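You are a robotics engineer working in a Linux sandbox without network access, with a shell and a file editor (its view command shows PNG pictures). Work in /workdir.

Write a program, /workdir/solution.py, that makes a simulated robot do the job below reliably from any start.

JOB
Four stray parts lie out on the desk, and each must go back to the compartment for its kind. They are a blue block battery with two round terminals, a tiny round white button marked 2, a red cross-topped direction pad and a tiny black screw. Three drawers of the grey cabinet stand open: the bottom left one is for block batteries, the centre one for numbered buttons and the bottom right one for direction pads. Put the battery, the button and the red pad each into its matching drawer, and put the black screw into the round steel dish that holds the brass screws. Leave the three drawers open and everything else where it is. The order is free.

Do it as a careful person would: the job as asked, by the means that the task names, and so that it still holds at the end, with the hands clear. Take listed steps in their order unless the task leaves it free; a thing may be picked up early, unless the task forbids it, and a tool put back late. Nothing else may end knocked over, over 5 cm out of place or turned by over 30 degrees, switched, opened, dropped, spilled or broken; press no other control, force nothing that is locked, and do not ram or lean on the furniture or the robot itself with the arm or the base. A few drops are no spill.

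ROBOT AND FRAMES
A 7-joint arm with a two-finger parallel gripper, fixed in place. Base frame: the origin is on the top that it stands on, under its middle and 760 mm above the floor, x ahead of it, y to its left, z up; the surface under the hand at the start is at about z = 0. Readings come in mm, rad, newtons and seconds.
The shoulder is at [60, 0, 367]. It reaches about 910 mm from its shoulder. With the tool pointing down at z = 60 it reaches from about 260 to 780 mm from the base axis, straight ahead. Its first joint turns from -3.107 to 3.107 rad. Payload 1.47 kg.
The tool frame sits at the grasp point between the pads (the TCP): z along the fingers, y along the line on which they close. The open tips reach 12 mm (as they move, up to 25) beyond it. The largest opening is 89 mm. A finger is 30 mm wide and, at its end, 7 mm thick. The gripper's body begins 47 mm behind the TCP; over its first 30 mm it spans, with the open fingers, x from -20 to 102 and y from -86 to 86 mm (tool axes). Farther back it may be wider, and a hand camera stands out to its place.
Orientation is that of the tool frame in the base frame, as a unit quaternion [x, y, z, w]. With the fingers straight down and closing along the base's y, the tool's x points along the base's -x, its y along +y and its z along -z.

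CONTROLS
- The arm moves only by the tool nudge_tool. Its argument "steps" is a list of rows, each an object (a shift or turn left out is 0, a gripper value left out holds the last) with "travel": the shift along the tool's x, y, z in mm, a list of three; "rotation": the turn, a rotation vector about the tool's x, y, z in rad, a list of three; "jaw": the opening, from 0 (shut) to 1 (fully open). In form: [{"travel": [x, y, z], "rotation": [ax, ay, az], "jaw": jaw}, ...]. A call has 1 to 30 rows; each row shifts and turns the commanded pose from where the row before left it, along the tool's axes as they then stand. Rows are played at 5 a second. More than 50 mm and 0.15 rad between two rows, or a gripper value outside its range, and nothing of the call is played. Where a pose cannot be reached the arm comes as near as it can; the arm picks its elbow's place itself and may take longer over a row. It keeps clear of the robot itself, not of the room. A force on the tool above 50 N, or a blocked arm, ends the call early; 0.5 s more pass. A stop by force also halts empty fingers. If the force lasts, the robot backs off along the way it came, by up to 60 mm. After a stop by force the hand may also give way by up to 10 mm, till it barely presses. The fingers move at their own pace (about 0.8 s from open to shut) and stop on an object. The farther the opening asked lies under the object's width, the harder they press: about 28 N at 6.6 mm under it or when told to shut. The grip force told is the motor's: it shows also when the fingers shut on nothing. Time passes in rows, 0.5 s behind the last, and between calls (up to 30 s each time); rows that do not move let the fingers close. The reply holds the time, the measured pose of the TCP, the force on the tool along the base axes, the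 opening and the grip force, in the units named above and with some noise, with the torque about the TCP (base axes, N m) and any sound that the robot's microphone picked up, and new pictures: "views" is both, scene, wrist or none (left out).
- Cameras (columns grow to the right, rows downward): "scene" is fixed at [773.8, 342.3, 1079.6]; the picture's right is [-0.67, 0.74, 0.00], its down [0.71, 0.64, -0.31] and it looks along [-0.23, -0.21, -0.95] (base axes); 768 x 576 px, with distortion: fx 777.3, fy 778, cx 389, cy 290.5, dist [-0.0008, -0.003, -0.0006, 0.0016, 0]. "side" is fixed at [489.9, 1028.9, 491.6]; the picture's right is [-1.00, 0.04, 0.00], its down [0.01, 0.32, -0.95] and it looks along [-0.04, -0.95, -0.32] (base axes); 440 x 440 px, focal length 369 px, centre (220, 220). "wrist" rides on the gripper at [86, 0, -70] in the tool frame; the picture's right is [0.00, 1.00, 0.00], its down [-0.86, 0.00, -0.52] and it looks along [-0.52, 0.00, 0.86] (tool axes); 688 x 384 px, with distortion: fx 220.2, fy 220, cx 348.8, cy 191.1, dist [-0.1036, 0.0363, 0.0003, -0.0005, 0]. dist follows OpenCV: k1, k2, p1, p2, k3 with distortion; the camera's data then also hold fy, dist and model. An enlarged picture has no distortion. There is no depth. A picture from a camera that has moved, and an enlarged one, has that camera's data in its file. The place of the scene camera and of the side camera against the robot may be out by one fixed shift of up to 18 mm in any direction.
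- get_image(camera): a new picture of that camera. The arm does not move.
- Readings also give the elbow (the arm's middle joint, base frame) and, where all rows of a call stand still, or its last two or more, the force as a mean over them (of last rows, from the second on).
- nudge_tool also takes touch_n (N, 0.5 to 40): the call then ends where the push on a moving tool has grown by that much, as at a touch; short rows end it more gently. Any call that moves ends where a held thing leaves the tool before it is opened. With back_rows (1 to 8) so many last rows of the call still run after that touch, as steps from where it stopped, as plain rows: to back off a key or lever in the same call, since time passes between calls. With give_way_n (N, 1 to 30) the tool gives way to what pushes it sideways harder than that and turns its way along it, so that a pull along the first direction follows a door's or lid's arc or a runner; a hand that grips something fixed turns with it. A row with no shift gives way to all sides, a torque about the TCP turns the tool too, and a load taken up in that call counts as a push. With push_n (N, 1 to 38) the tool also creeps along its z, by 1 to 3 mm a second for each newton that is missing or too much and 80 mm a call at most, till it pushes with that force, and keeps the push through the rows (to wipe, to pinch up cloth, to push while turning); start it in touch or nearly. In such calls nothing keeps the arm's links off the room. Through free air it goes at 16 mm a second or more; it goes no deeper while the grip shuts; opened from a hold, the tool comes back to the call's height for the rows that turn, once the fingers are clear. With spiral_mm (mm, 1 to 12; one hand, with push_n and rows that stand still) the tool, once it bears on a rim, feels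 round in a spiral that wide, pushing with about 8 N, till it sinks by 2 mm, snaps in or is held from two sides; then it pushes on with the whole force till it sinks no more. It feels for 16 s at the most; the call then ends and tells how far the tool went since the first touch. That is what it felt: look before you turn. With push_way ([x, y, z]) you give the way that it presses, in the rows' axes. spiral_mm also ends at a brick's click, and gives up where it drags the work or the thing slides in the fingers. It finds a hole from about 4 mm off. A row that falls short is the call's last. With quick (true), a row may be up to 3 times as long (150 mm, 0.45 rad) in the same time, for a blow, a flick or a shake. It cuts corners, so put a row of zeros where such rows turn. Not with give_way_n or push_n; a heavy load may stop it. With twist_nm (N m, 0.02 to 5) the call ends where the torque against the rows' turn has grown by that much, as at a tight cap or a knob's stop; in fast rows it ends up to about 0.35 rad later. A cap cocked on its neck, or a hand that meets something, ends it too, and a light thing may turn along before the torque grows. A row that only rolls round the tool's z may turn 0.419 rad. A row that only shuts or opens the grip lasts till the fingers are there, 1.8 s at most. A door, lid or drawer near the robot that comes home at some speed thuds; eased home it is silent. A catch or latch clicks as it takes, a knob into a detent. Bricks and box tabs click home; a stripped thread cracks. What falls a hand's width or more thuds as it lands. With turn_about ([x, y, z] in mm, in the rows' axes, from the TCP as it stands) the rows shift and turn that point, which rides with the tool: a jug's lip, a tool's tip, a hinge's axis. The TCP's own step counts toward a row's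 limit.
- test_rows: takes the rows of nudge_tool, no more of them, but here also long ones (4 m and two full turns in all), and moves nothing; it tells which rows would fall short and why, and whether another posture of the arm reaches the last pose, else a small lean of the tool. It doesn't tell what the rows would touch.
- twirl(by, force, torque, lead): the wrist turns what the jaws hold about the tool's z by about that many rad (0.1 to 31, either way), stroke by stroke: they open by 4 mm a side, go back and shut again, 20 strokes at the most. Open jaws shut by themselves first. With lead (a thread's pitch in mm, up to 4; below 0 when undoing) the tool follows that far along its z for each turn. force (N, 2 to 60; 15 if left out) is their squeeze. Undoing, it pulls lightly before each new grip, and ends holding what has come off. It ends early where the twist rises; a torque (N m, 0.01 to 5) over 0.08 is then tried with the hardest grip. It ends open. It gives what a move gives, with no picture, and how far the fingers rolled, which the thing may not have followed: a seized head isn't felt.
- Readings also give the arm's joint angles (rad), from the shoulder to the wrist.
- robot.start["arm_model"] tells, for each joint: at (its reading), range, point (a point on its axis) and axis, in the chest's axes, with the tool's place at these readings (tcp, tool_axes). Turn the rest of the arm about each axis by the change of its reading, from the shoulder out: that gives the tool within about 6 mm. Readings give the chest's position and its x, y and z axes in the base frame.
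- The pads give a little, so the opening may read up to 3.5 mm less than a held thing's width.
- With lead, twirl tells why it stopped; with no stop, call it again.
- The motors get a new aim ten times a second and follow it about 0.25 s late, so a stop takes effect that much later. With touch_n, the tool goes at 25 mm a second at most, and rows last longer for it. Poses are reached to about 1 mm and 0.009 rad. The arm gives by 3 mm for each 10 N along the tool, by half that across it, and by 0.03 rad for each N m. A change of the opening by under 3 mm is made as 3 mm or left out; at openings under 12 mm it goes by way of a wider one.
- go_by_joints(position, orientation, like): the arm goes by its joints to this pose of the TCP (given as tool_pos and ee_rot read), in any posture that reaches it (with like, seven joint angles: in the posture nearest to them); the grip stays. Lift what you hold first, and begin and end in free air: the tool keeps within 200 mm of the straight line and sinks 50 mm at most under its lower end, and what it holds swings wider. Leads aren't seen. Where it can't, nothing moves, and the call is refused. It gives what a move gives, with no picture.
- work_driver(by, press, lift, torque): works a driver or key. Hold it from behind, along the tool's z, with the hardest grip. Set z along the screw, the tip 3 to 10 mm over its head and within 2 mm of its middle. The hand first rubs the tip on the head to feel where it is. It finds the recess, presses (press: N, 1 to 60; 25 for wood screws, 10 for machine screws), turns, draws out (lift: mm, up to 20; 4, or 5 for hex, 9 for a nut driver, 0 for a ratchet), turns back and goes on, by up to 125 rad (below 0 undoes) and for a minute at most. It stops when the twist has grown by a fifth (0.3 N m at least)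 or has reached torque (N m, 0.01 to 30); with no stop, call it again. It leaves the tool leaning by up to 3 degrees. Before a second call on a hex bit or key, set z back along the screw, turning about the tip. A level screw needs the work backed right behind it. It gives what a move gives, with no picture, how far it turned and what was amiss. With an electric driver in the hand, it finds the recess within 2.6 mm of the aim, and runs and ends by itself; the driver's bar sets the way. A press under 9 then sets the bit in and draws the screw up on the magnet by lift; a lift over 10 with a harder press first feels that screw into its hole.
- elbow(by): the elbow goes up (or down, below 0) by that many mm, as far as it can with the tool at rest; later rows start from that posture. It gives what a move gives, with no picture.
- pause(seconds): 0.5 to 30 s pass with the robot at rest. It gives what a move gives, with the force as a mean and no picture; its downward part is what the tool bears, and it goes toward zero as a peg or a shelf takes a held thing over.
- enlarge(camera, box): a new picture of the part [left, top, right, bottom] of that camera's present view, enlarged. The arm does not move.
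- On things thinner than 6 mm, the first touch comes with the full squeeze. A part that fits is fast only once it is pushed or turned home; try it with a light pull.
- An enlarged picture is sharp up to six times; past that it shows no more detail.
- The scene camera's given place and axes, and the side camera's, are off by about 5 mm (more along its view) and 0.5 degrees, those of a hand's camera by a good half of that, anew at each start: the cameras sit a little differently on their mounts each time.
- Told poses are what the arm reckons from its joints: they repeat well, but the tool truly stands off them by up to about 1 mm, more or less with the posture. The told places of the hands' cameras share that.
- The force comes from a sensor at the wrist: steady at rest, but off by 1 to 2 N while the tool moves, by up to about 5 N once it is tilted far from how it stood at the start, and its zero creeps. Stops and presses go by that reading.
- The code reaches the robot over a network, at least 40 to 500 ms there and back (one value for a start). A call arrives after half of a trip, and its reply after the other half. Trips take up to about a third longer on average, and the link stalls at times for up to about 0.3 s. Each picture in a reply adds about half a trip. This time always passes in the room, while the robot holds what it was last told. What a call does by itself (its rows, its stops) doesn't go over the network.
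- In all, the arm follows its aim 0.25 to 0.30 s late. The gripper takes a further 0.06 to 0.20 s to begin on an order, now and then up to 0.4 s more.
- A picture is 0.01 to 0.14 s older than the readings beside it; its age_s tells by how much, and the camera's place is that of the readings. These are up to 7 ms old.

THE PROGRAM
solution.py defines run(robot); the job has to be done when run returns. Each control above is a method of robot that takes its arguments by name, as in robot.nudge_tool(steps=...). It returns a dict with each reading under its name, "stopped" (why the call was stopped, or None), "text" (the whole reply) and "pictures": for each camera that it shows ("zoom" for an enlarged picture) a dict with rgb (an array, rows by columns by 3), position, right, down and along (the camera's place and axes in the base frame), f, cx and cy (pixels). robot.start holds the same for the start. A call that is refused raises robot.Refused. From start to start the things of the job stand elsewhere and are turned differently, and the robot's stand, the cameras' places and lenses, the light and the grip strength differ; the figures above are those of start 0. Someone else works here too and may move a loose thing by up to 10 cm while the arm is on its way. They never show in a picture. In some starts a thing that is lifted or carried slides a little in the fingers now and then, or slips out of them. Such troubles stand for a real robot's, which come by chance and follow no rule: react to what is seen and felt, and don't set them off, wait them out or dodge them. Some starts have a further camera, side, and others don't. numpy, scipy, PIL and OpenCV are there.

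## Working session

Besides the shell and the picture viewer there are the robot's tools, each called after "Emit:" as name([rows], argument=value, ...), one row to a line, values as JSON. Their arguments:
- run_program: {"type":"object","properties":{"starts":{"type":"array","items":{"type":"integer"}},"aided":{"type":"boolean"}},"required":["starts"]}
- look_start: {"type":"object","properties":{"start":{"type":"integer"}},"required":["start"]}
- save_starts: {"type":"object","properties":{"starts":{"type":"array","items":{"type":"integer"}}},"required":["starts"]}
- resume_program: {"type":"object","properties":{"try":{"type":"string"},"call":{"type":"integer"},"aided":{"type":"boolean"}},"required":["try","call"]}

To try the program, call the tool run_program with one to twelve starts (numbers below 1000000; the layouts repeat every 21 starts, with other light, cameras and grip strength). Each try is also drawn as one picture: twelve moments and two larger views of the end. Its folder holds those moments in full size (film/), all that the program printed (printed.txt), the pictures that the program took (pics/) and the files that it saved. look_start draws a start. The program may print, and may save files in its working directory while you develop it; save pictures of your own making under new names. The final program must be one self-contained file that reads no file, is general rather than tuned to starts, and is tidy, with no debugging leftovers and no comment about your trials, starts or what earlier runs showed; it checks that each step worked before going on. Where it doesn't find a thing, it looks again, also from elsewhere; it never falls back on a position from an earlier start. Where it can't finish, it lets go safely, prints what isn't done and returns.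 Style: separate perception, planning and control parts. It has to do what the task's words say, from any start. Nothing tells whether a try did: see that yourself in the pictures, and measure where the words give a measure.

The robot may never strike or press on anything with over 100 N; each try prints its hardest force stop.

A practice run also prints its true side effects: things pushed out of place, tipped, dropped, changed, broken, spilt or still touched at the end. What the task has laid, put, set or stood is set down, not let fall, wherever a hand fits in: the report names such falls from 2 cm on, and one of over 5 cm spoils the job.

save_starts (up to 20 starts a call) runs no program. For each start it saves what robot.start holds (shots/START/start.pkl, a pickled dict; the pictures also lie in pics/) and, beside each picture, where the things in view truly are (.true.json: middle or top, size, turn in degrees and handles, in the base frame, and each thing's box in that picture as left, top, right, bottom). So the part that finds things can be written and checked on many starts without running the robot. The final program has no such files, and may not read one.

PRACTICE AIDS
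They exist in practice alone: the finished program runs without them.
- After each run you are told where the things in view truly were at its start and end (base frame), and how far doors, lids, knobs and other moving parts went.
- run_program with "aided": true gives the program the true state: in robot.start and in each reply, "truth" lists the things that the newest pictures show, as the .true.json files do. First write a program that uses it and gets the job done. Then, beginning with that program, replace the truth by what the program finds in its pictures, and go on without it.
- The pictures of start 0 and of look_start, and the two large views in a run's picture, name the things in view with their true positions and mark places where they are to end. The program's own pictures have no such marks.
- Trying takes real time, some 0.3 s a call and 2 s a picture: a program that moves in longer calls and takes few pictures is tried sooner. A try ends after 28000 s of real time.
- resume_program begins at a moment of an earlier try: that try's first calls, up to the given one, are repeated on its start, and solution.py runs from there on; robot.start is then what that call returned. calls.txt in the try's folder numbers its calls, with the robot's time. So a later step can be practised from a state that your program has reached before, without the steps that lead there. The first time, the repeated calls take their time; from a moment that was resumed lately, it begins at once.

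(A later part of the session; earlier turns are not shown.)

View /workdir/v/m.png

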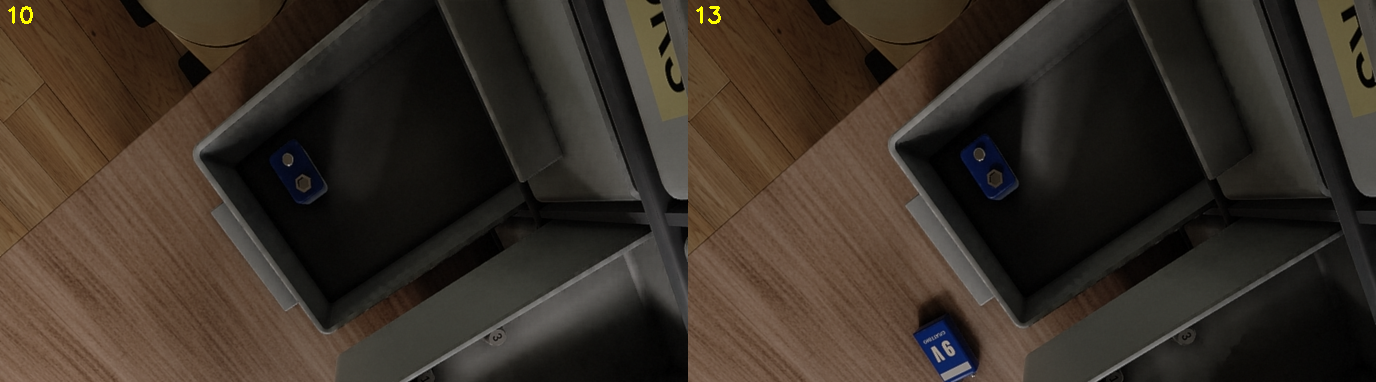

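```bash
cd /workdir && wc -l src/*.py && cat src/a_models.py
```

```text
   296 src/a_models.py
   643 src/b_perception.py
   428 src/c_planning.py
   160 src/d_control.py
   585 src/e_job.py
    65 src/z_debug.py
  2177 total
"""Put four stray parts back: battery, button and direction pad into their drawers, screw into the dish.

Sections: models (shapes of the hand, the cabinet and the parts), perception (pictures to poses),
planning (poses to collision-free motions), control (motions to robot calls) and the job itself.
Lengths are in mm and angles in rad, in the base frame unless a name says otherwise.

A "stance" is a tool pose as six numbers: x, y, z, azimuth of the tool's x, roll of the closing line
out of the level, and tilt about the closing line (roll = tilt = 0: fingers straight down).
"""
from contextlib import suppress
from dataclasses import dataclass, field, replace
from functools import lru_cache
from itertools import islice, product

import cv2
import numpy as np
from scipy.ndimage import map_coordinates
from scipy.optimize import least_squares, minimize
from scipy.spatial.transform import Rotation

# ======================================================================================================
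# Models
# ======================================================================================================

UP = np.array([0.0, 0.0, 1.0])
CORNER_SIGNS = np.array(list(product((-1.0, 1.0), repeat=3)))

MAX_OPENING = 88.9
# The edges of a finger that the hand's camera sees against the desk, as (x, out from the pad, on from the tip).
FINGER_OUTLINE = [[(13.8, 8.6, -11), (13.8, 8.6, -3.5)], [(14.7, 7, -1.5), (14.7, 2.5, -1.5)],
                  [(10, 0, -2.4), (-10, 0, -2.4)], [(-13.8, 0, -8), (-13.8, 0, -36)]]
DRAWER_PITCH, ROW_PITCH = 116.0, 77.0
DRAWER_HALF, DRAWER_WALL = 54.0, 3.0
DRAWER_FRONT, CABINET_FRONT = 75.0, -45.0
DRAWER_BOTTOM, DRAWER_FLOOR, DRAWER_RIM = 8.0, 12.0, 76.0
HANDLE_HALF, HANDLE_DEPTH, HANDLE_HEIGHT = 32.5, 16.0, 47.0
LABEL_HEIGHT = 26.0
CABINET_HALF, CABINET_TOP = 181.0, 238.0
DISH_RADIUS, DISH_RIM, DISH_FLOOR, DISH_FLOOR_RADIUS = 49.5, 24.0, 14.5, 40.0
DISH_SIZE = (2 * DISH_RADIUS, 2 * DISH_RADIUS, DISH_RIM)
# The robot's round foot, the plate on it and the arm's column.
STAND = np.array([[[-112.0, -112.0, 0.0], [112.0, 112.0, 68.0]],
                  [[-280.0, -228.0, 68.0], [142.0, 228.0, 102.0]],
                  [[-25.0, -85.0, 102.0], [135.0, 85.0, 440.0]]])

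# (column, row) of each part's drawer; columns count to the right as one faces the cabinet.
DRAWER_OF = {"battery": (-1, 0), "button": (0, 1), "pad": (1, 0)}
CENTRE_DRAWER = DRAWER_OF["button"]
# Length, width and height of each part as it normally rests; the battery's is without its terminals.
PART_SIZE = {"battery": (26.0, 17.5, 45.0), "button": (10.0, 10.0, 10.0),
             "pad": (25.0, 25.0, 8.0), "screw": (7.5, 4.0, 4.0)}
# How far over the desk the fingertips stay when they take a part; the button's flange passes under them.
TIP_HEIGHT = {"battery": 2.0, "button": 2.5, "pad": 1.0, "screw": 0.0}


class Trouble(Exception):
    """A step did not work; the message says what was noticed."""


class Dropped(Trouble):
    """The held part has left the fingers."""


class FellShort(Trouble):
    """The arm could not take on a stance from the posture that it was in."""


def unit(vector):
    return vector / np.maximum(np.linalg.norm(vector, axis=-1, keepdims=True), 1e-9)


def wrap(angle):
    return (angle + np.pi) % (2 * np.pi) - np.pi


def heading(azimuth):
    return np.stack([np.cos(azimuth), np.sin(azimuth), np.zeros_like(azimuth)], axis=-1)


def yaw_matrix(yaw):
    return Rotation.from_rotvec([0.0, 0.0, yaw]).as_matrix()


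def attitude(stance):
    """Rotation matrices of one or many stances."""
    return Rotation.from_euler("ZXY", stance[..., 3:] + [0.0, np.pi, 0.0]).as_matrix()


def to_stance(position, axes):
    return np.r_[position, np.arctan2(axes[0, 1], -axes[1, 1]), -np.arcsin(np.clip(axes[2, 1], -1, 1)),
                 np.arctan2(axes[2, 0], -axes[2, 2])]


def shifted(stance, shift):
    moved = np.array(stance, float)
    moved[..., :3] += shift
    return moved


def box(x, y, z):
    """An axis-aligned box as [lowest corner, highest corner]."""
    return np.sort(np.array([x, y, z], float).T, axis=0)


def box_corners(boxes):
    return boxes.mean(-2)[..., None, :] + CORNER_SIGNS * np.diff(boxes, axis=-2) / 2


def box_edge_points(boxes, spacing):
    points = []
    for corners in box_corners(boxes):
        for i, bit in product(range(8), (1, 2, 4)):
            if not i & bit:
                count = int(np.linalg.norm(corners[i + bit] - corners[i]) / spacing) + 2
                points.append(np.linspace(corners[i], corners[i + bit], count))
    return np.unique(np.concatenate(points).round(1), axis=0)


def fingertip(opening):
    """How far the fingertips reach beyond the TCP: they swing on a 55 mm linkage."""
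    return np.sqrt(55.0 ** 2 - (opening / 2 - 9.0) ** 2) - 29.9


def hand_boxes(opening):
    """The hand in the tool frame: fingertips, fingers, linkage, body, camera and wrist."""
    half, tip = opening / 2, fingertip(opening)
    finger = [(15.5, half, half + 7.5, 11, 0), (16, half, half + 15, 43, 8), (16, half - 2, half + 23, 50, 43),
              (16, half - 4, half + 31, 72, 50), (7.5, half + 20, half + 42, 80, 57),
              (7.5, 40, min(half + 52, 86), 95, 63)]
    boxes = [box((-x, x), (side * y0, side * y1), (tip - back, tip - front))
             for x, y0, y1, back, front in finger for side in (-1, 1)]
    boxes += [box((-26, 29), (-52, 52), (-75, -45)), box((-31, 34), (-52, 52), (-110, -75)),
              box((-39, 39), (-50, 50), (-150, -110)), box((-58, -30), (-22, 22), (-123, -82)),
              box((73, 111), (-16, 16), (-104, -67)), box((34, 75), (-6, 6), (-131, -94)),
              box((-42, 42), (-42, 42), (-295, -150))]
    return np.array(boxes)


@dataclass
class Lens:
    """Place and axes (right, down, along) of the hand's camera in the tool frame."""
    position: np.ndarray
    axes: np.ndarray


@dataclass
class Part:
    """A loose part resting on a level surface; its length lies along yaw."""
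    kind: str
    centre: np.ndarray
    yaw: float
    size: tuple
    quality: float = 1.0

    @property
    def floor(self):
        return self.centre[2] - self.size[2] / 2

    @property
    def is_round(self):
        return self.size[0] == self.size[1]

    @property
    def is_toppled(self):
        return self.size != PART_SIZE[self.kind]

    @property
    def radius(self):
        return self.size[0] / 2 if self.is_round else np.hypot(*self.size[:2]) / 2

    def lies_like(self, other):
        """Whether two measurements of a part agree well enough for one grasp to serve both."""
        turned = 0.0 if self.is_round else abs(wrap(2 * (self.yaw - other.yaw))) / 2
        apart = np.linalg.norm(self.centre - other.centre)
        return self.size == other.size and apart < (8.0 if turned < 0.25 else 5.0)

    def corners(self):
        return self.centre + (CORNER_SIGNS * self.size / 2) @ yaw_matrix(self.yaw).T


@dataclass
class Cabinet:
    """The drawer cabinet. Its frame lies on the desk under the open centre drawer, x out of the front."""
    origin: np.ndarray
    yaw: float
    pushed_in: dict = field(default_factory=dict)

    @property
    def axes(self):
        return yaw_matrix(self.yaw)

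    @property
    def outward(self):
        return heading(self.yaw)

    def to_base(self, local):
        return np.asarray(local, float) @ self.axes.T + self.origin

    def to_local(self, point):
        return (np.asarray(point, float) - self.origin) @ self.axes

    def with_push(self, drawer, distance):
        """The cabinet with one of its open drawers slid in so far."""
        return replace(self, pushed_in={**self.pushed_in, drawer: distance})

    def front(self, drawer):
        if drawer not in DRAWER_OF.values():
            return CABINET_FRONT
        return DRAWER_FRONT - self.pushed_in.get(drawer, 0.0)

    def overhangs(self, point):
        """Whether a place on the desk lies under the centre drawer or close before it."""
        x, y, _ = self.to_local(point)
        return x < self.front(CENTRE_DRAWER) + HANDLE_DEPTH + 8 and abs(y) < DRAWER_PITCH - DRAWER_HALF

    def drawer_under(self, point):
        """The open drawer that a point lies in or over, if any."""
        x, y, z = self.to_local(point)
        for drawer in DRAWER_OF.values():
            if x < self.front(drawer) + 30 and abs(y - drawer[0] * DRAWER_PITCH) < DRAWER_HALF:
                return drawer if z > drawer[1] * ROW_PITCH + DRAWER_FLOOR else None
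        return None

    def inside(self, drawer):
        """The part of an open drawer's inside that stands out of the cabinet, in the cabinet's frame."""
        y, z, half = drawer[0] * DRAWER_PITCH, drawer[1] * ROW_PITCH, DRAWER_HALF - DRAWER_WALL
        return box((CABINET_FRONT, self.front(drawer) - DRAWER_WALL), (y - half, y + half),
                   (z + DRAWER_FLOOR, z + DRAWER_RIM))

    def boxes(self, hollow=None, held=None):
        """Solid boxes in the cabinet's frame; the drawer `hollow` is given by its walls, `held` lacks its handle."""
        boxes = [box((-215, CABINET_FRONT), (-CABINET_HALF, CABINET_HALF), (0, CABINET_TOP))]
        for drawer in product((-1, 0, 1), (0, 1, 2)):
            y, z, front = drawer[0] * DRAWER_PITCH, drawer[1] * ROW_PITCH, self.front(drawer)
            width, height = (y - DRAWER_HALF, y + DRAWER_HALF), (z + DRAWER_BOTTOM, z + DRAWER_RIM)
            if drawer != held:
                boxes.append(box((front, front + HANDLE_DEPTH), (y - HANDLE_HALF, y + HANDLE_HALF),
                                 (z + HANDLE_HEIGHT - 5, z + HANDLE_HEIGHT + 4)))
            if drawer == hollow:
                boxes.append(box((front - DRAWER_WALL, front), width, height))
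                boxes += [box((CABINET_FRONT, front), (edge, edge - side * DRAWER_WALL), height)
                          for side, edge in zip((-1, 1), width)]
            elif drawer in DRAWER_OF.values():
                boxes.append(box((CABINET_FRONT, front), width, height))
        return np.array(boxes)

    @staticmethod
    def keep_out():
        """Room left to the wall with what stands along it, and to the shelf over the cabinet."""
        return np.array([box((-900, -90), (-2000, 2000), (0, 1500)), box((-900, 15), (-2000, 2000), (560, 1500))])


class ArmModel:
    """The arm's reach, from the joint axes that the robot reports."""

    def __init__(self, start):
        model = start["arm_model"]
        chest, chest_axes = np.array(start["chest position"]), np.array(start["chest axes"])
        _, self.shoulder, _, elbow, _, wrist, _ = np.array(model["point"]) @ chest_axes + chest
        self.upper_arm, self.forearm = np.linalg.norm(elbow - self.shoulder), np.linalg.norm(wrist - elbow)
        to_wrist = np.array(model["tool_axes"]) @ np.subtract(model["point"][5], model["tcp"])
        self.wrist_back, self.wrist_aside = -to_wrist[2], np.hypot(*to_wrist[:2])

    def elbow(self, wrist):
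        """Where the elbow stands when it is upright over the line from the shoulder to the wrist."""
        offset = wrist - self.shoulder
        span = np.linalg.norm(offset, axis=-1, keepdims=True)
        raised = (self.upper_arm ** 2 + span ** 2 - self.forearm ** 2) / (2 * self.upper_arm * span)
        pitch = np.arcsin(offset[..., 2:] / span) + np.arccos(np.clip(raised, -1, 1))
        return self.shoulder + self.upper_arm * (unit(offset * [1, 1, 0]) * np.cos(pitch) + UP * np.sin(pitch))

    def wrist(self, stances):
        """Where the wrist joint would be, and how far the last joint would be turned from its middle."""
        axes = attitude(stances)
        along = axes[..., 2]
        wrist = behind = stances[..., :3] - self.wrist_back * along
        for _ in range(2):
            inward = self.elbow(wrist) - behind
            aside = unit(inward - along * (inward * along).sum(-1, keepdims=True))
            wrist = behind + self.wrist_aside * aside
        return wrist, np.arccos(np.clip(-(aside * axes[..., 0]).sum(-1), -1, 1))

    def slack(self, stances):
        """How far stances lie within the arm's reach: 30 is at ease, and below zero is out of it.

        A steeply tilted hand may bend the wrist down or to either side, but not up: there it would turn over.
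        """
        wrist, twist = self.wrist(stances)
        offset = wrist - self.shoulder
        outer = self.upper_arm + self.forearm - 4 - np.linalg.norm(offset, axis=-1)
        inner = (np.linalg.norm(offset[..., :2], axis=-1) - 145) / 4
        across = unit(np.cross(UP, offset))
        sideways, downward = ((attitude(stances)[..., 2] * way).sum(-1)
                              for way in (across, np.cross(across, unit(wrist - self.elbow(wrist)))))
        bend = downward + 0.7 * np.abs(sideways) - 0.15 + 3 * np.maximum(0.4 - np.abs(stances[..., 5]), 0)
        return np.min([outer, inner, 30 * (2.8 - twist), 100 * bend], axis=0)
```

```bash
cd /workdir && cat src/b_perception.py
```

```text
# ======================================================================================================
# Perception
# ======================================================================================================

class View:
    """A picture with its camera. For the hand's camera, `tool` is the TCP, its axes and the opening."""

    def __init__(self, picture, tool=None, mount_error=np.zeros(3)):
        self.rgb = picture["rgb"]
        self.axes = np.array([picture["right"], picture["down"], picture["along"]], float).T
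        self.told_position = np.array(picture["position"], float)
        self.focal = np.array([picture["f"], picture.get("fy") or picture["f"]], float)
        self.centre = np.array([picture["cx"], picture["cy"]], float)
        self.distortion = picture.get("dist")
        self.tool = tool
        self.mount_error = mount_error

    @property
    def position(self):
        return self.told_position + (0.0 if self.tool is None else self.tool[1] @ self.mount_error)

    @property
    def size(self):
        return np.array(self.rgb.shape[1::-1])

    def project(self, points):
        """Pixels of points; those behind or far beside the camera come out far outside the picture."""
        local = (np.asarray(points, float) - self.position) @ self.axes
        flat = local[..., :2] / np.maximum(local[..., 2:], 1e-3)
        square = np.minimum((flat ** 2).sum(-1, keepdims=True), 9.0)
        if self.distortion is not None:
            flat = flat * (1 + self.distortion[0] * square + self.distortion[1] * square ** 2)
        return np.where(local[..., 2:] > 1.0, np.clip(flat * self.focal + self.centre, -1e4, 1e4), -1e4)

    def on_level(self, pixels, height):
        """Where the rays of pixels of an undistorted picture meet a level plane."""
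        rays = self.rays(pixels)
        return self.position + rays * (height - self.position[2]) / np.minimum(rays[..., 2:], -1e-3)

    def mm_per_pixel(self, points):
        return (np.asarray(points) - self.position) @ self.axes[:, 2] / self.focal[0]

    def sample(self, image, points, border=0.0):
        """Values of an image of this view at a grid of points."""
        pixels = self.project(points).astype(np.float32)
        return cv2.remap(image, pixels[..., 0], pixels[..., 1], cv2.INTER_LINEAR, borderValue=(border,) * 3)

    def logs(self, blur=0.8, white=1.0, black=10):
        """Logarithms of the three colours, whose differences depend little on the amount of light."""
        return np.log(cv2.GaussianBlur((self.rgb / white).astype(np.float32), (0, 0), blur) + black)

    def rays(self, pixels):
        """Directions through pixels of an undistorted picture, scaled to unit depth."""
        flat = (np.asarray(pixels, float) - self.centre) / self.focal
        return np.concatenate([flat, np.ones_like(flat[..., :1])], axis=-1) @ self.axes.T

    def outline(self, corner_sets):
        """Mask of the pixels that convex bodies cover."""
        mask = np.zeros(self.rgb.shape[:2], np.uint8)
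        for corners in corner_sets:
            ahead = corners[(corners - self.position) @ self.axes[:, 2] > 5]
            if len(ahead) >= 3:
                cv2.fillConvexPoly(mask, cv2.convexHull((self.project(ahead) * 8).astype(np.int32)), 1, shift=3)
        return mask > 0

    def hand_mask(self):
        if self.tool is None:
            return np.zeros(self.rgb.shape[:2], bool)
        tcp, axes, opening = self.tool
        boxes = hand_boxes(opening)[:13] + np.array([[-2.0], [2.0]])
        return self.outline(box_corners(boxes) @ axes.T + tcp)

    def sees(self, points, cabinet=None, hollow=None):
        """Which points lie in the picture and are hidden neither by the hand nor by the cabinet."""
        pixels = self.project(points).round().astype(int)
        seen = ((pixels >= 2) & (pixels < self.size - 2)).all(-1)
        pixels = np.clip(pixels, 0, self.size - 1)
        seen &= ~self.hand_mask()[pixels[..., 1], pixels[..., 0]]
        if cabinet is not None:
            seen &= ~sight_blocked(cabinet.to_local(self.position), cabinet.to_local(points),
                                   cabinet.boxes(hollow) + np.array([[0.8], [-0.8]]))
        return seen


def sight_blocked(eyes, points, boxes):
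    """Whether the lines from eyes to points pass through any of the axis-aligned boxes."""
    inverse = 1 / np.where(np.abs(points - eyes) < 1e-6, 1e-6, points - eyes)
    blocked = np.zeros(inverse.shape[:-1], bool)
    for low, high in boxes:
        first, second = (low - eyes) * inverse, (high - eyes) * inverse
        enter, leave = np.minimum(first, second).max(-1), np.maximum(first, second).min(-1)
        blocked |= (enter < leave) & (enter < 1) & (leave > 0)
    return blocked


class Raster:
    """A square grid on a level plane; rows run along y and columns along x."""

    def __init__(self, centre, half_width, cell):
        self.cell = cell
        self.count = int(2 * half_width / cell) + 1
        self.corner = np.asarray(centre, float)[:2] - half_width

    def points(self, height):
        x, y = np.meshgrid(*(start + self.cell * np.arange(self.count) for start in self.corner))
        return np.stack([x, y, np.full_like(x, height)], axis=-1)

    def index(self, points):
        cells = np.clip(((points[..., :2] - self.corner) / self.cell + 0.5).astype(int), 0, self.count - 1)
        return cells[..., 1], cells[..., 0]


def disc(radius):
    size = 2 * max(int(round(radius)), 0) + 1
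    return cv2.getStructuringElement(cv2.MORPH_ELLIPSE, (size, size))


def morph(mask, operation, radius):
    return cv2.morphologyEx(mask.astype(np.uint8), operation, disc(radius)) > 0


def local_background(logs, pixels):
    """Median of a log image over windows about `pixels` wide."""
    shrink = max(pixels / 31, 1.0)
    small = cv2.resize(logs, None, fx=1 / shrink, fy=1 / shrink, interpolation=cv2.INTER_AREA)
    coded = np.clip((small - 2.2) * 72 + 0.5, 0, 255).astype(np.uint8)
    median = cv2.medianBlur(coded, int(pixels / shrink) | 1).astype(np.float32) / 72 + 2.2
    return cv2.resize(median, logs.shape[1::-1], interpolation=cv2.INTER_LINEAR)


def sample_lines(lines, spacing):
    """Points along line segments, with their directions."""
    points, directions = [], []
    for start, end in np.array(lines, float):
        count = max(int(np.linalg.norm(end - start) / spacing), 3)
        points.append(np.linspace(start, end, count))
        directions.append(np.tile(unit(end - start), (count, 1)))
    return np.concatenate(points), np.concatenate(directions)


def fit_edges(views, model, start, spread, reaches, visible):
    """Move a model's edges onto the edges of pictures.

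    model(view, parameters) gives points on its edges and their directions, visible(view, points,
    parameters) tells which of them to use, and `reaches` are the distances searched in successive
    rounds. Returns the parameters and the share of the visible points that found an edge.
    """
    start = np.array(start, float)
    parameters, images = start, [view.logs() for view in views]
    for reach in reaches:
        matches, tried = [], 0
        for view, image in zip(views, images):
            points, directions = model(view, parameters)
            used = np.flatnonzero(visible(view, points, parameters))
            pixels, scale = view.project(points[used]), view.mm_per_pixel(points[used])
            normals = unit(view.project(points[used] + directions[used]) - pixels)[:, ::-1] * [-1, 1]
            offsets = np.linspace(-1, 1, 41) * np.maximum(reach / scale, 2.0)[:, None]
            sides = [pixels[:, None] + (offsets + side)[..., None] * normals[:, None] for side in (-0.8, 0.8)]
            before, after = ([map_coordinates(image[..., c], [s[..., 1], s[..., 0]], order=1, mode="nearest")
                              for c in range(3)] for s in sides)
            step = np.linalg.norm(np.array(after) - before, axis=0)
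            best = (step * np.exp(-0.7 * np.linspace(-1, 1, 41) ** 2)).argmax(1)
            rows = np.arange(len(used))
            found = (step[rows, best] > 0.08) & (best > 1) & (best < 39)
            targets = pixels + offsets[rows, best, None] * normals
            matches.append((view, used[found], targets[found], normals[found] * scale[found, None]))
            tried += len(used)

        def misses(values):
            return np.concatenate([((view.project(model(view, values)[0][used]) - targets) * normals).sum(1)
                                   for view, used, targets, normals in matches])

        parameters = least_squares(lambda values: np.r_[misses(values), (values - start) / spread], parameters,
                                   loss="cauchy", f_scale=reach / 4, x_scale=spread).x
    return parameters, (np.abs(misses(parameters)) < 0.5 * reaches[-1]).sum() / max(tried, 30)


def measure_mount_error(views):
    """Offset of the hand's camera from its told place, in tool axes, from the outline of the fingers."""
    def model(view, error):
        tcp, axes, opening = view.tool
        half, tip, lines = opening / 2, fingertip(opening), []
        for side in (-1, 1):
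            lines += [[(x, side * (half + y), tip + z) for x, y, z in line] for line in FINGER_OUTLINE]
        points, directions = sample_lines(lines, 1.5)
        return (points - error + view.mount_error) @ axes.T + tcp, directions @ axes.T

    def visible(view, points, _):
        return ((view.project(points) > 8) & (view.project(points) < view.size - 8)).all(-1)

    def darkness(error):
        """Contrast between a fringe just outside the outline and one just inside it."""
        total = 0.0
        for view, image in zip(views, images):
            points, directions = model(view, error)
            pixels = view.project(points)
            normals = unit(view.project(points + directions) - pixels)[:, ::-1] * [-1, 1]
            normals *= np.repeat([-1, 1], len(points) // 2)[:, None] * 0.8 / view.mm_per_pixel(points)[:, None]
            outer, inner = (map_coordinates(image, (pixels + side * normals).T[::-1], order=1, mode="nearest")
                            for side in (1, -1))
            total += np.clip(outer - inner, -0.6, 0.6).sum()
        return total

    images = [view.logs(2.0).mean(-1) for view in views]
    coarse = max((np.array(error) for error in product(np.arange(-6, 6.1, 1.5), repeat=3)), key=darkness)
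    return fit_edges(views, model, coarse, np.full(3, 3.0), (1.5, 1.0, 0.7), visible)


def guess_cabinet(views, around=np.zeros(3), half_width=1000.0, cell=4.0, yaws=np.radians(np.arange(0, 360, 3))):
    """The cabinet pose that best explains the yellow drawer labels, and how many labels support it."""
    raster, probe = Raster(around, half_width, cell), Cabinet(np.zeros(3), 0.0)
    rows = []
    for row in range(3):
        grid, evidence = raster.points(LABEL_HEIGHT + row * ROW_PITCH), 0.0
        for view in views:
            red, green, blue = np.moveaxis(view.logs(), -1, 0)
            yellow = view.sample(green - blue - np.abs(red - green), grid)
            yellow = cv2.GaussianBlur(yellow, (0, 0), 4.0 / cell)
            yellow = cv2.morphologyEx(yellow, cv2.MORPH_TOPHAT, np.ones((int(70 / cell),) * 2, np.uint8))
            evidence = np.maximum(evidence, np.tanh(np.maximum(yellow - 0.03, 0) / 0.12))
        rows.append(evidence)
    best = (-np.inf, None)
    for yaw in yaws:
        score = 0.0
        for drawer in product((-1, 0, 1), (0, 1, 2)):
            for aside, weight in ((-17, 0.5), (17, 0.5), (-48, -0.4), (48, -0.4)):
                shift = yaw_matrix(yaw)[:2, :2] @ [probe.front(drawer), drawer[0] * DRAWER_PITCH + aside]
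                score = score + weight * np.roll(rows[drawer[1]], -np.round(shift / cell).astype(int), (1, 0))
        origins = raster.points(0.0)
        score[origins @ heading(yaw) > -150] = -np.inf
        peak = np.unravel_index(score.argmax(), score.shape)
        best = max(best, (score[peak], Cabinet(origins[peak], yaw)), key=lambda item: item[0])
    return best[1], best[0]


def drawer_lines(cabinet, drawer, depth=100.0):
    """The edges of an open drawer: its front's foot and sides, its rim back to a depth, and its handle's lip."""
    y, z, front = drawer[0] * DRAWER_PITCH, drawer[1] * ROW_PITCH, cabinet.front(drawer)
    foot, rim, lip = z + DRAWER_BOTTOM, z + DRAWER_RIM, front + HANDLE_DEPTH
    lines = [[(front, y - 45, foot), (front, y + 45, foot)], [(front - 2, y - 45, rim), (front - 2, y + 45, rim)],
             [(lip, y - 28, z + HANDLE_HEIGHT), (lip, y + 28, z + HANDLE_HEIGHT)]]
    for side in (-1, 1):
        edge, wall = y + side * DRAWER_HALF, y + side * (DRAWER_HALF - 1)
        lines.append([(front - 2, edge, foot + 5), (front - 2, edge, rim - 5)])
        lines.append([(max(front - depth, CABINET_FRONT + 2), wall, rim), (front - 7, wall, rim)])
    return lines


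def fit_cabinet(views, guess, reaches=(6.0, 4.0, 2.5, 2.0)):
    """Refine a cabinet pose on the edges of its open drawers; also gives the share of edges found.

    What error is left in the place and the aim of the hand's camera is fitted along with it.
    """
    points, directions = sample_lines(sum((drawer_lines(guess, d) for d in DRAWER_OF.values()), []), 5.0)

    def posed(values):
        return replace(guess, origin=np.r_[values[:2], 0.0], yaw=values[2])

    def model(view, values):
        shift, turn = values[3:].reshape(2, 3) @ view.tool[1].T
        edges = posed(values).to_base(points) - shift
        return edges - np.cross(turn, edges - view.position), directions @ posed(values).axes.T

    def visible(view, _, values):
        return view.sees(posed(values).to_base(points), posed(values))

    start, spread = np.r_[guess.origin[:2], guess.yaw, np.zeros(6)], np.r_[10, 10, 0.06, [0.3] * 3, [0.001] * 3]
    values, share = fit_edges(views, model, start, spread, reaches, visible)
    return posed(values), share


def measure_push(view, cabinet, drawer):
    """From a view from above, how far a drawer is slid in: where its front's outline lies best on the edges."""
    logs, pushes, scores = view.logs(1.0), np.arange(-6.0, 121.0), []
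    lip = HANDLE_DEPTH, HANDLE_HEIGHT
    lines = [[(x, -half, z), (x, half, z)] for (x, z), half in
             ((lip, HANDLE_HALF), ((0, DRAWER_RIM), DRAWER_HALF - 4), ((-DRAWER_WALL, DRAWER_FLOOR), DRAWER_HALF - 8))]
    lines += [[(8, y, HANDLE_HEIGHT), (HANDLE_DEPTH, y, HANDLE_HEIGHT)] for y in (-HANDLE_HALF, HANDLE_HALF)]
    outline, directions = sample_lines(lines, 2.0)
    for push in pushes:
        moved = cabinet.with_push(drawer, push)
        points = moved.to_base(outline + (moved.front(drawer), drawer[0] * DRAWER_PITCH, drawer[1] * ROW_PITCH))
        across = 1.5 * unit(np.cross(directions @ moved.axes.T, points - view.position))
        before, after = view.sample(logs, np.array([points - across, points + across]))
        steps = np.tanh(np.linalg.norm(after - before, axis=1) / 0.25)[view.sees(points + 5 * UP, moved, drawer)]
< truncated lines 286-366 >
...part.quality *= np.interp(is_wood[ring].mean(), (0.15, 0.6), (0, 1))
    else:
        part = measure_patch(view, kind, region, (9, 14), (9, 19))
        part.quality *= (np.interp(is_wood[ring].mean(), (0.4, 0.9), (0, 1))
                         * np.interp(abs(np.percentile(logs[region] @ (1, 0, -1), 30)), (0.15, 0.3), (1, 0)))
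    return part


def measure_screw(view, region, ring, logs, is_wood, scale):
    """The black core of a dark region, without its shadow, as a screw.

    It has to lie by itself on the wood: print and wire mesh have like marks around them, and paper is less red.
    """
    light = logs.mean(-1)
    black, (dark, ground, bright) = np.percentile(light[region], 15), np.percentile(light[ring], (10, 50, 90))
    is_black = light <= black + 0.4 * abs(ground - black)
    core = morph(is_black & region, cv2.MORPH_CLOSE, 0.7 / scale)
    marks = cv2.connectedComponents((is_black & ring).astype(np.uint8))[0] - 1
    part = measure_patch(view, "screw", core, (2.0, 4.5 + scale), (6.5 - 2 * scale, 10 + scale))
    part.quality *= (np.interp((ground - black) / np.interp(scale, (0.3, 1.0), (1.6, 0.7)), (0.55, 1.0), (0, 1))
                     * np.interp(np.median(logs[core] @ (1, 0, -1)), (0.4, 0.7), (1, 0.3))
                     * np.interp(is_wood[ring].mean(), (0.15, 0.6), (0, 1))
                     * np.interp(np.median(logs[ring] @ (1, -2, 1)), (-0.06, -0.015), (0.5, 1))
                     * np.interp(bright - dark, (0.15, 0.5), (1, 0.7)) * np.interp(marks, (1, 4), (1, 0.4)))
    return part


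def measure_battery(view, pixels, region, ring, logs, cabinet):
    """Fit the block, standing or lying, to a blue region; the quality is how well the outlines agree.

    Faces seen at a slant may mirror their surroundings, so it counts for little if they are not blue.
    """
    spot = view.on_level(pixels.mean(0), 22.0)
    scale = float(view.mm_per_pixel(spot))
    step = max(int(0.5 / scale), 1)
    low = np.maximum(pixels.min(0) - int(25 / scale), 0)
    high = np.minimum(pixels.max(0) + int(25 / scale), view.size)
    rows, columns = np.mgrid[low[1]:high[1]:step, low[0]:high[0]:step]
    in_front = view.position + view.rays(np.stack([columns, rows], axis=-1)) * (scale * view.focal[0] - 25)
    visible = region[rows, columns] | view.sees(in_front, cabinet)

    def filled(outline):
        hull = cv2.convexHull(((outline - low) / step * 16).astype(np.int32))
        return (cv2.fillConvexPoly(np.zeros(rows.shape, np.uint8), hull, 1, shift=4) > 0) & visible

    def block(values, size):
        return Part("battery", np.r_[values[:2], size[2] / 2], values[2] / 15, size)

    def mismatch(values, size):
        part = block(values, size)
        corners, facing = view.project(part.corners()), unit(view.position - part.centre) @ yaw_matrix(part.yaw)
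        whole, plain = filled(corners), filled(corners[(CORNER_SIGNS * facing > 0.4).any(1)])
        return ((blob & ~whole).sum() + 0.25 * (whole & ~blob).sum() + 0.75 * (plain & ~blob).sum()) / blob.sum()

    blob, fits = filled(pixels), []
    length, width, height = PART_SIZE["battery"]
    rests = {(length, width, height): 0.0, (height, length, width): 0.06, (height, width, length): 0.08}
    for size, doubt in rests.items():
        x, y, _ = view.on_level(np.argwhere(blob).mean(0)[::-1] * step + low, size[2] / 2)
        starts = sorted((np.array([x, y, 15 * yaw]) for yaw in np.arange(0, np.pi, np.pi / 12)),
                        key=lambda values: mismatch(values, size))
        for start in starts[:3]:
            options = {"initial_simplex": start + 2.5 * np.eye(4, 3), "xatol": 0.2, "fatol": 0.003}
            fit = minimize(mismatch, start, (size,), method="Nelder-Mead", options=options)
            fits.append((fit.fun + doubt, block(fit.x, size)))
    error, part = min(fits, key=lambda fit: fit[0])
    blue_share = is_blue(logs[rows, columns][blob]).mean()
    blue_around = ((logs[..., 2] - logs[..., 0])[ring] > 0.45).mean()
    part.quality = float(np.interp(error, (0.12, 0.45), (1, 0)) * np.interp(blue_share, (0.5, 0.64), (0, 1))
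                         * np.interp(blue_around, (0.25, 0.5), (1, 0)))
    return part


def find_parts(view, kind, white, cabinet, near=None):
    """Things on the desk that may be a part of this kind, the likeliest first."""
    aim = view.on_level(view.size / 2, 0.0) if near is None else near
    scale = float(view.mm_per_pixel(aim))
    smallest, largest = {"battery": (200, 3000), "button": (35, 330), "pad": (200, 1000), "screw": (4, 70)}[kind]
    logs = view.logs(max(0.7, 0.5 / scale), white, 3) if kind == "battery" else view.logs(max(0.6, 0.25 / scale), white)
    is_wood, parts = wood_mask(view, white, 0.08), []
    for pixels, region in blobs(part_mask(view, logs, kind, scale), smallest / scale ** 2, largest / scale ** 2):
        spot = view.on_level(pixels.mean(0), PART_SIZE[kind][2] / 2)
        cut_off = (pixels.min(0) < 1).any() or (pixels.max(0) > view.size - 2).any()
        if cut_off or np.linalg.norm(spot[:2]) > 1000 or not view.sees(spot, cabinet):
            continue
        spot_scale = float(view.mm_per_pixel(spot))
        ring = surroundings(view, region, spot_scale)
        if not ring.any():
            continue
        if kind == "battery":
            parts.append(measure_battery(view, pixels, region, ring, logs, cabinet))
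        elif kind == "screw":
            parts.append(measure_screw(view, region, ring, logs, is_wood, spot_scale))
        else:
            parts.append(measure_round_part(view, kind, region, ring, logs, is_wood))
    return sorted((part for part in parts if part.quality > 0.25), key=lambda part: -part.quality)


def circle_evidence(view, cabinet, raster, height, radius, tolerance):
    """For each cell of a level, how much of a circle around it the picture's edges follow."""
    grid = raster.points(height)
    seen = view.sees(grid, cabinet) & ~sight_blocked(view.position, grid, STAND + np.array([[-2.0], [2.0]]))
    seen = morph(seen, cv2.MORPH_ERODE, 2).astype(np.float32)
    scale = max(view.mm_per_pixel(grid.mean((0, 1))), 0.2)
    along_y, along_x = np.gradient(view.sample(view.logs(0.6 * raster.cell / scale).mean(-1), grid), raster.cell)
    strength, direction = seen * np.tanh(np.hypot(along_x, along_y) / 0.04), np.arctan2(along_y, along_x)
    y, x = raster.cell * np.mgrid[-55:56, -55:56]
    ring = np.exp(-((np.hypot(x, y) - radius) / tolerance) ** 2)
    radial = sum(cv2.filter2D(strength * wave(2 * direction), -1, ring * wave(2 * np.arctan2(y, x)))
                 for wave in (np.cos, np.sin))
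    return radial / np.maximum(cv2.filter2D(seen, -1, ring), 0.65 * ring.sum())


def find_dishes(view, cabinet, near, half_width):
    """Places around `near` where edges run in a circle of the dish's size, as (quality, centre of the rim)."""
    raster = Raster(near, half_width, max(half_width / 250, 1.0))
    score = circle_evidence(view, cabinet, raster, DISH_RIM, DISH_RADIUS - 1.5, 3.0)
    peaks = (score > 0.42) & (score == cv2.dilate(score, disc(25 / raster.cell)))
    return sorted(zip(score[peaks], raster.points(DISH_RIM)[peaks]), key=lambda sighting: -sighting[0])


def measure_dish(view, cabinet, near, leeway):
    """From close by, where both the rim and the edge of the dish's floor fit best, as (quality, centre of the rim)."""
    raster = Raster(near, DISH_RADIUS + leeway + 8, 1.0)
    score = sum(circle_evidence(view, cabinet, raster, height, radius, 1.2)
                for height, radius in ((DISH_RIM, DISH_RADIUS), (DISH_FLOOR, DISH_FLOOR_RADIUS))) / 2
    centres = raster.points(DISH_RIM)
    allowed = np.linalg.norm((centres - near)[..., :2], axis=-1) <= leeway
    return score[allowed].max(), centres[allowed][score[allowed].argmax()]


def brass_area(view, white, rim_centre):
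    """How many square mm of a dish's floor have the colour of brass."""
    grid = Raster(rim_centre, 28.0, 0.5).points(DISH_FLOOR)
    warmth, hue = (view.sample(image, grid) for image in warmth_and_hue(view, white))
    return ((warmth > np.median(warmth) + 0.25) & (hue < 0.1)).sum() * 0.25


def floor_things(view, raster, height, usable):
    """Mask of what lies on a plain floor: whatever differs from its surroundings in light or colour."""
    logs = view.sample(view.logs(1.0), raster.points(height), border=3.0)
    _, nearest = cv2.distanceTransformWithLabels((~usable).astype(np.uint8), cv2.DIST_L2, 3,
                                                 labelType=cv2.DIST_LABEL_PIXEL)
    filled = logs[usable][nearest - 1] if usable.any() else logs
    contrast = filled - local_background(filled, 45 / raster.cell)
    tint = np.diff(filled, axis=-1)
    coloured = np.linalg.norm(tint - np.median(tint[usable], axis=0), axis=-1) > 0.25
    things = ((np.abs(contrast.mean(-1)) > 0.2) | coloured) & usable
    return morph(morph(things, cv2.MORPH_CLOSE, 2 / raster.cell), cv2.MORPH_OPEN, 1 / raster.cell)


class Clutter:
    """Loose things, given as (top height, footprint mask) and kept as distances from the footprints."""

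    def __init__(self, raster, layers):
        self.raster, self.layers = raster, []
        for top, mask in layers:
            outside, inside = (cv2.distanceTransform(side.astype(np.uint8), cv2.DIST_L2, 3) for side in (~mask, mask))
            self.layers.append((top, (np.clip(outside - inside, -200, 200) - 0.5) * raster.cell))

    def gap(self, points):
        cells = self.raster.index(points)
        return np.min([np.maximum(distance[cells], points[..., 2] - top) for top, distance in self.layers], axis=0)


class DeskMap:
    """The room that things on the desk may fill: whatever a picture shows bare desk through is empty."""
    LEVELS = (2.0, 14.0, 28.0, 50.0, 80.0, 100.0)

    def __init__(self, cabinet, white):
        self.raster, self.white = Raster(cabinet.to_base([260, 180, 0]), 640, 3.0), white
        x, y, _ = np.moveaxis(cabinet.to_local(self.raster.points(0.0)), -1, 0)
        at_cabinet = (x < DRAWER_FRONT + HANDLE_DEPTH + 4) & (np.abs(y) < CABINET_HALF + 4)
        self.filled = [~at_cabinet for _ in self.LEVELS[1:]]

    def add(self, view):
        bare = morph(wood_mask(view, self.white) & ~view.hand_mask(), cv2.MORPH_OPEN, 2).astype(np.float32)
        for height, filled in zip(self.LEVELS, self.filled):
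            filled &= view.sample(bare, self.raster.points(height)) < 0.9

    def forget(self, part):
        """Clear the room of a part that has been taken away."""
        distance = np.linalg.norm(self.raster.points(0.0)[..., :2] - part.centre[:2], axis=-1)
        for filled in self.filled:
            filled &= distance > part.radius + 3

    def clutter(self, parts=(), without=()):
        """The map as obstacles, with known parts added and with discs, as (centre, radius), left out."""
        grid, layers = self.raster.points(0.0), []

        def around(centre, radius):
            return np.linalg.norm(grid[..., :2] - centre[:2], axis=-1) < radius

        support = ~np.any([np.zeros(grid.shape[:2], bool)] + [around(*spot) for spot in without], axis=0)
        for top, filled in zip(self.LEVELS[1:], self.filled):
            layers.append((top, morph(filled & support, cv2.MORPH_OPEN, 1)))
            support = morph(layers[-1][1], cv2.MORPH_DILATE, 1)
        layers += [(part.size[2] + 4, around(part.centre, part.radius + 1)) for part in parts]
        return Clutter(self.raster, layers)


@dataclass
class Snapshot:
    """A view, with the stance it was taken from and the points it frames, so that it can be taken again."""
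    view: View
    stance: np.ndarray
    frame: np.ndarray


@dataclass
class Place:
    """A level floor to set a part down on, within `half` of its centre, and what already lies there.

    `floor` marks its cells in the raster of the contents, and `snapshots` show it before the part came.
    """
    name: str
    centre: np.ndarray
    yaw: float
    half: np.ndarray
    contents: Clutter
    floor: np.ndarray = None
    snapshots: list = None
    drawer: tuple = None

    def spot(self, local):
        return np.c_[local, np.zeros(len(local))] @ yaw_matrix(self.yaw).T + self.centre


def drawer_place(snapshot, cabinet, kind):
    """What lies in a drawer is taken to be as tall as the kind of part that it is for."""
    drawer, view = DRAWER_OF[kind], snapshot.view
    low, high = cabinet.inside(drawer)
    centre, half = cabinet.to_base(np.r_[(low + high)[:2] / 2, low[2]]), (high - low)[:2] / 2
    raster = Raster(centre, 150, 0.75)
    grid = raster.points(centre[2])
    floor = (np.abs((grid - centre) @ cabinet.axes)[..., :2] < half - 4).all(-1)
    floor[floor] = view.sees(grid[floor], cabinet, drawer)
    floor = morph(floor, cv2.MORPH_ERODE, 3)
    things = floor_things(view, raster, centre[2], floor)
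    contents = Clutter(raster, [(centre[2] + PART_SIZE[kind][2] + (4 if kind == "battery" else 0), things)])
    return Place("drawer", centre, cabinet.yaw, half - 10, contents, floor, [snapshot], drawer)


def dish_place(snapshot, rim_centre):
    centre = np.r_[rim_centre[:2], DISH_FLOOR]
    raster = Raster(centre, 120, 0.5)
    grid = raster.points(DISH_FLOOR)
    radius = np.linalg.norm(grid - centre, axis=-1)
    screws = floor_things(snapshot.view, raster, DISH_FLOOR, radius < DISH_FLOOR_RADIUS - 6)
    wall = (radius > DISH_FLOOR_RADIUS - 4) & (radius < DISH_RADIUS + 1)
    contents = Clutter(raster, [(DISH_FLOOR + 3, screws), (DISH_RIM, wall)])
    return Place("dish", centre, 0.0, np.full(2, 18.0), contents, radius < DISH_FLOOR_RADIUS, [snapshot])


def open_place(clutter, cabinet):
    """A bare stretch of the desk before the cabinet."""
    local = np.array(list(product(range(190, 281, 10), range(-120, 161, 10), [0.0])))
    spots = cabinet.to_base(local)
    elbow_room = np.minimum(clutter.gap(spots), 70.0) - 0.1 * np.linalg.norm(local - [210, 0, 0], axis=1)
    return Place("desk", spots[elbow_room.argmax()], cabinet.yaw, np.full(2, 10.0), clutter)


def newcomer_area(place, earlier, view, kind):
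    """Area of the largest patch of a place's floor that has come to look like a kind of part; shadows do not."""
    raster, floor = place.contents.raster, place.floor
    grid = raster.points(place.centre[2])

    def resemblance(picture):
        red, green, blue = np.moveaxis(picture.sample(picture.logs(1.0), grid), -1, 0)
        if kind in ("battery", "pad"):
            tint = blue - red if kind == "battery" else red - green
            return tint - np.median(tint[floor])
        operation = cv2.MORPH_TOPHAT if kind == "button" else cv2.MORPH_BLACKHAT
        return cv2.morphologyEx(green, operation, disc(0.9 * PART_SIZE[kind][1] / raster.cell))

    before = cv2.dilate(resemblance(earlier), disc(1.0 / raster.cell))
    changed = morph((resemblance(view) - before > 0.2) & floor & view.sees(grid), cv2.MORPH_CLOSE, 1.5 / raster.cell)
    return max((len(pixels) for pixels, _ in blobs(changed, 1, np.inf)), default=0) * raster.cell ** 2
```

```bash
cd /workdir && sed -n 284,368p src/b_perception.py
```

```text
        before, after = view.sample(logs, np.array([points - across, points + across]))
        steps = np.tanh(np.linalg.norm(after - before, axis=1) / 0.25)[view.sees(points + 5 * UP, moved, drawer)]
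        scores.append(steps.sum() / max(len(steps), 0.7 * len(points)))
    return float(pushes[np.argmax(scores)])


def measure_white(view, cabinet):
    """The colour of the light, from the grey fronts of the open drawers."""
    spots = cabinet.to_base([(DRAWER_FRONT, column * DRAWER_PITCH + y, row * ROW_PITCH + z)
                             for column, row in DRAWER_OF.values() for y in range(-44, 45, 4) for z in (60, 64, 68)])
    colours = view.sample(view.rgb, spots[None])[0][view.sees(spots, cabinet)] + 1.0
    return np.median(colours / colours[:, 1:2], axis=0)


def warmth_and_hue(view, white):
    """For each pixel, how far its colour lies from blue towards orange, and from yellow towards red."""
    red, green, blue = np.moveaxis(view.logs(1.2, white, 3), -1, 0)
    return red - blue, red - 2 * green + blue


def wood_mask(view, white, least_warmth=0.18):
    """Pixels with the desk's hue, be they shaded or paled by a sheen."""
    warmth, hue = warmth_and_hue(view, white)
    light = view.logs(1.2).mean(-1)
    return (warmth > least_warmth) & (warmth < 0.95) & (hue > -0.1) & (hue < 0.15) & (light > np.median(light) - 1.3)


def is_blue(logs):
    return (logs[..., 2] - logs[..., 0] > 0.42) & (logs[..., 2] - logs[..., 1] > 0.28)


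def part_mask(view, logs, kind, scale):
    """Pixels with the colour of a kind of part; `scale` is mm per pixel."""
    red, green, blue = np.moveaxis(logs, -1, 0)
    if kind == "battery":
        mask = morph(is_blue(logs), cv2.MORPH_OPEN, 0.5 / scale)
    elif kind == "pad":
        mask = red - green > 0.62
    else:
        contrast = logs - local_background(logs, (45 if kind == "button" else 22) / scale)
        if kind == "button":
            mask = (contrast[..., 2] - contrast[..., 0] > 0.14) & (contrast[..., 2] > 0.03) & (red - blue < 0.3)
        else:
            mask = contrast.mean(-1) < np.interp(scale, (0.3, 1.0), (-0.7, -0.35))
    gap = {"battery": 4.0, "pad": 0.0, "button": 1.5, "screw": 0.7}[kind]
    return morph(mask, cv2.MORPH_CLOSE, gap / scale) & ~view.hand_mask()


def blobs(mask, smallest, largest):
    """Connected regions of a mask within a range of pixel counts, as (pixels, mask of the region)."""
    count, labels, stats, _ = cv2.connectedComponentsWithStats(mask.astype(np.uint8))
    for label in range(1, count):
        if smallest <= stats[label, cv2.CC_STAT_AREA] <= largest:
            region = labels == label
            yield np.argwhere(region)[:, ::-1], region


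def likeness(measured, low, high):
    """1 within a range, falling off outside of it."""
    return float(np.exp(-(np.log(max(measured, 1e-3) / np.clip(measured, low, high)) / 0.25) ** 2))


def surroundings(view, region, scale):
    """The pixels from 3 to 7 mm around a region."""
    return morph(region, cv2.MORPH_DILATE, 7 / scale) & ~morph(region, cv2.MORPH_DILATE, 3 / scale) & ~view.hand_mask()


def measure_patch(view, kind, region, widths, lengths):
    """A part that covers a region of a picture; the quality tells how well its size lies within these ranges."""
    size = PART_SIZE[kind]
    spots = view.on_level(np.argwhere(region)[:, ::-1], size[2] / 2)
    blur = np.eye(2) * view.mm_per_pixel(spots.mean(0)) ** 2 / 12
    variances, directions = np.linalg.eigh(np.cov(spots[:, :2].T, bias=True) + blur)
    width, length = np.sqrt(16 * variances)
    quality = likeness(width, *widths) * likeness(length, *lengths)
    return Part(kind, spots.mean(0), np.arctan2(directions[1, 1], directions[0, 1]), size, quality)


def measure_round_part(view, kind, region, ring, logs, is_wood):
    """A button or pad; the quality tells how well size and shade fit, and whether it lies free on the desk."""
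    if kind == "pad":
        part = measure_patch(view, kind, region, (19, 28), (22, 33))
        part.quality *= np.interp(is_wood[ring].mean(), (0.15, 0.6), (0, 1))
    else:
        part = measure_patch(view, kind, region, (9, 14), (9, 19))
```

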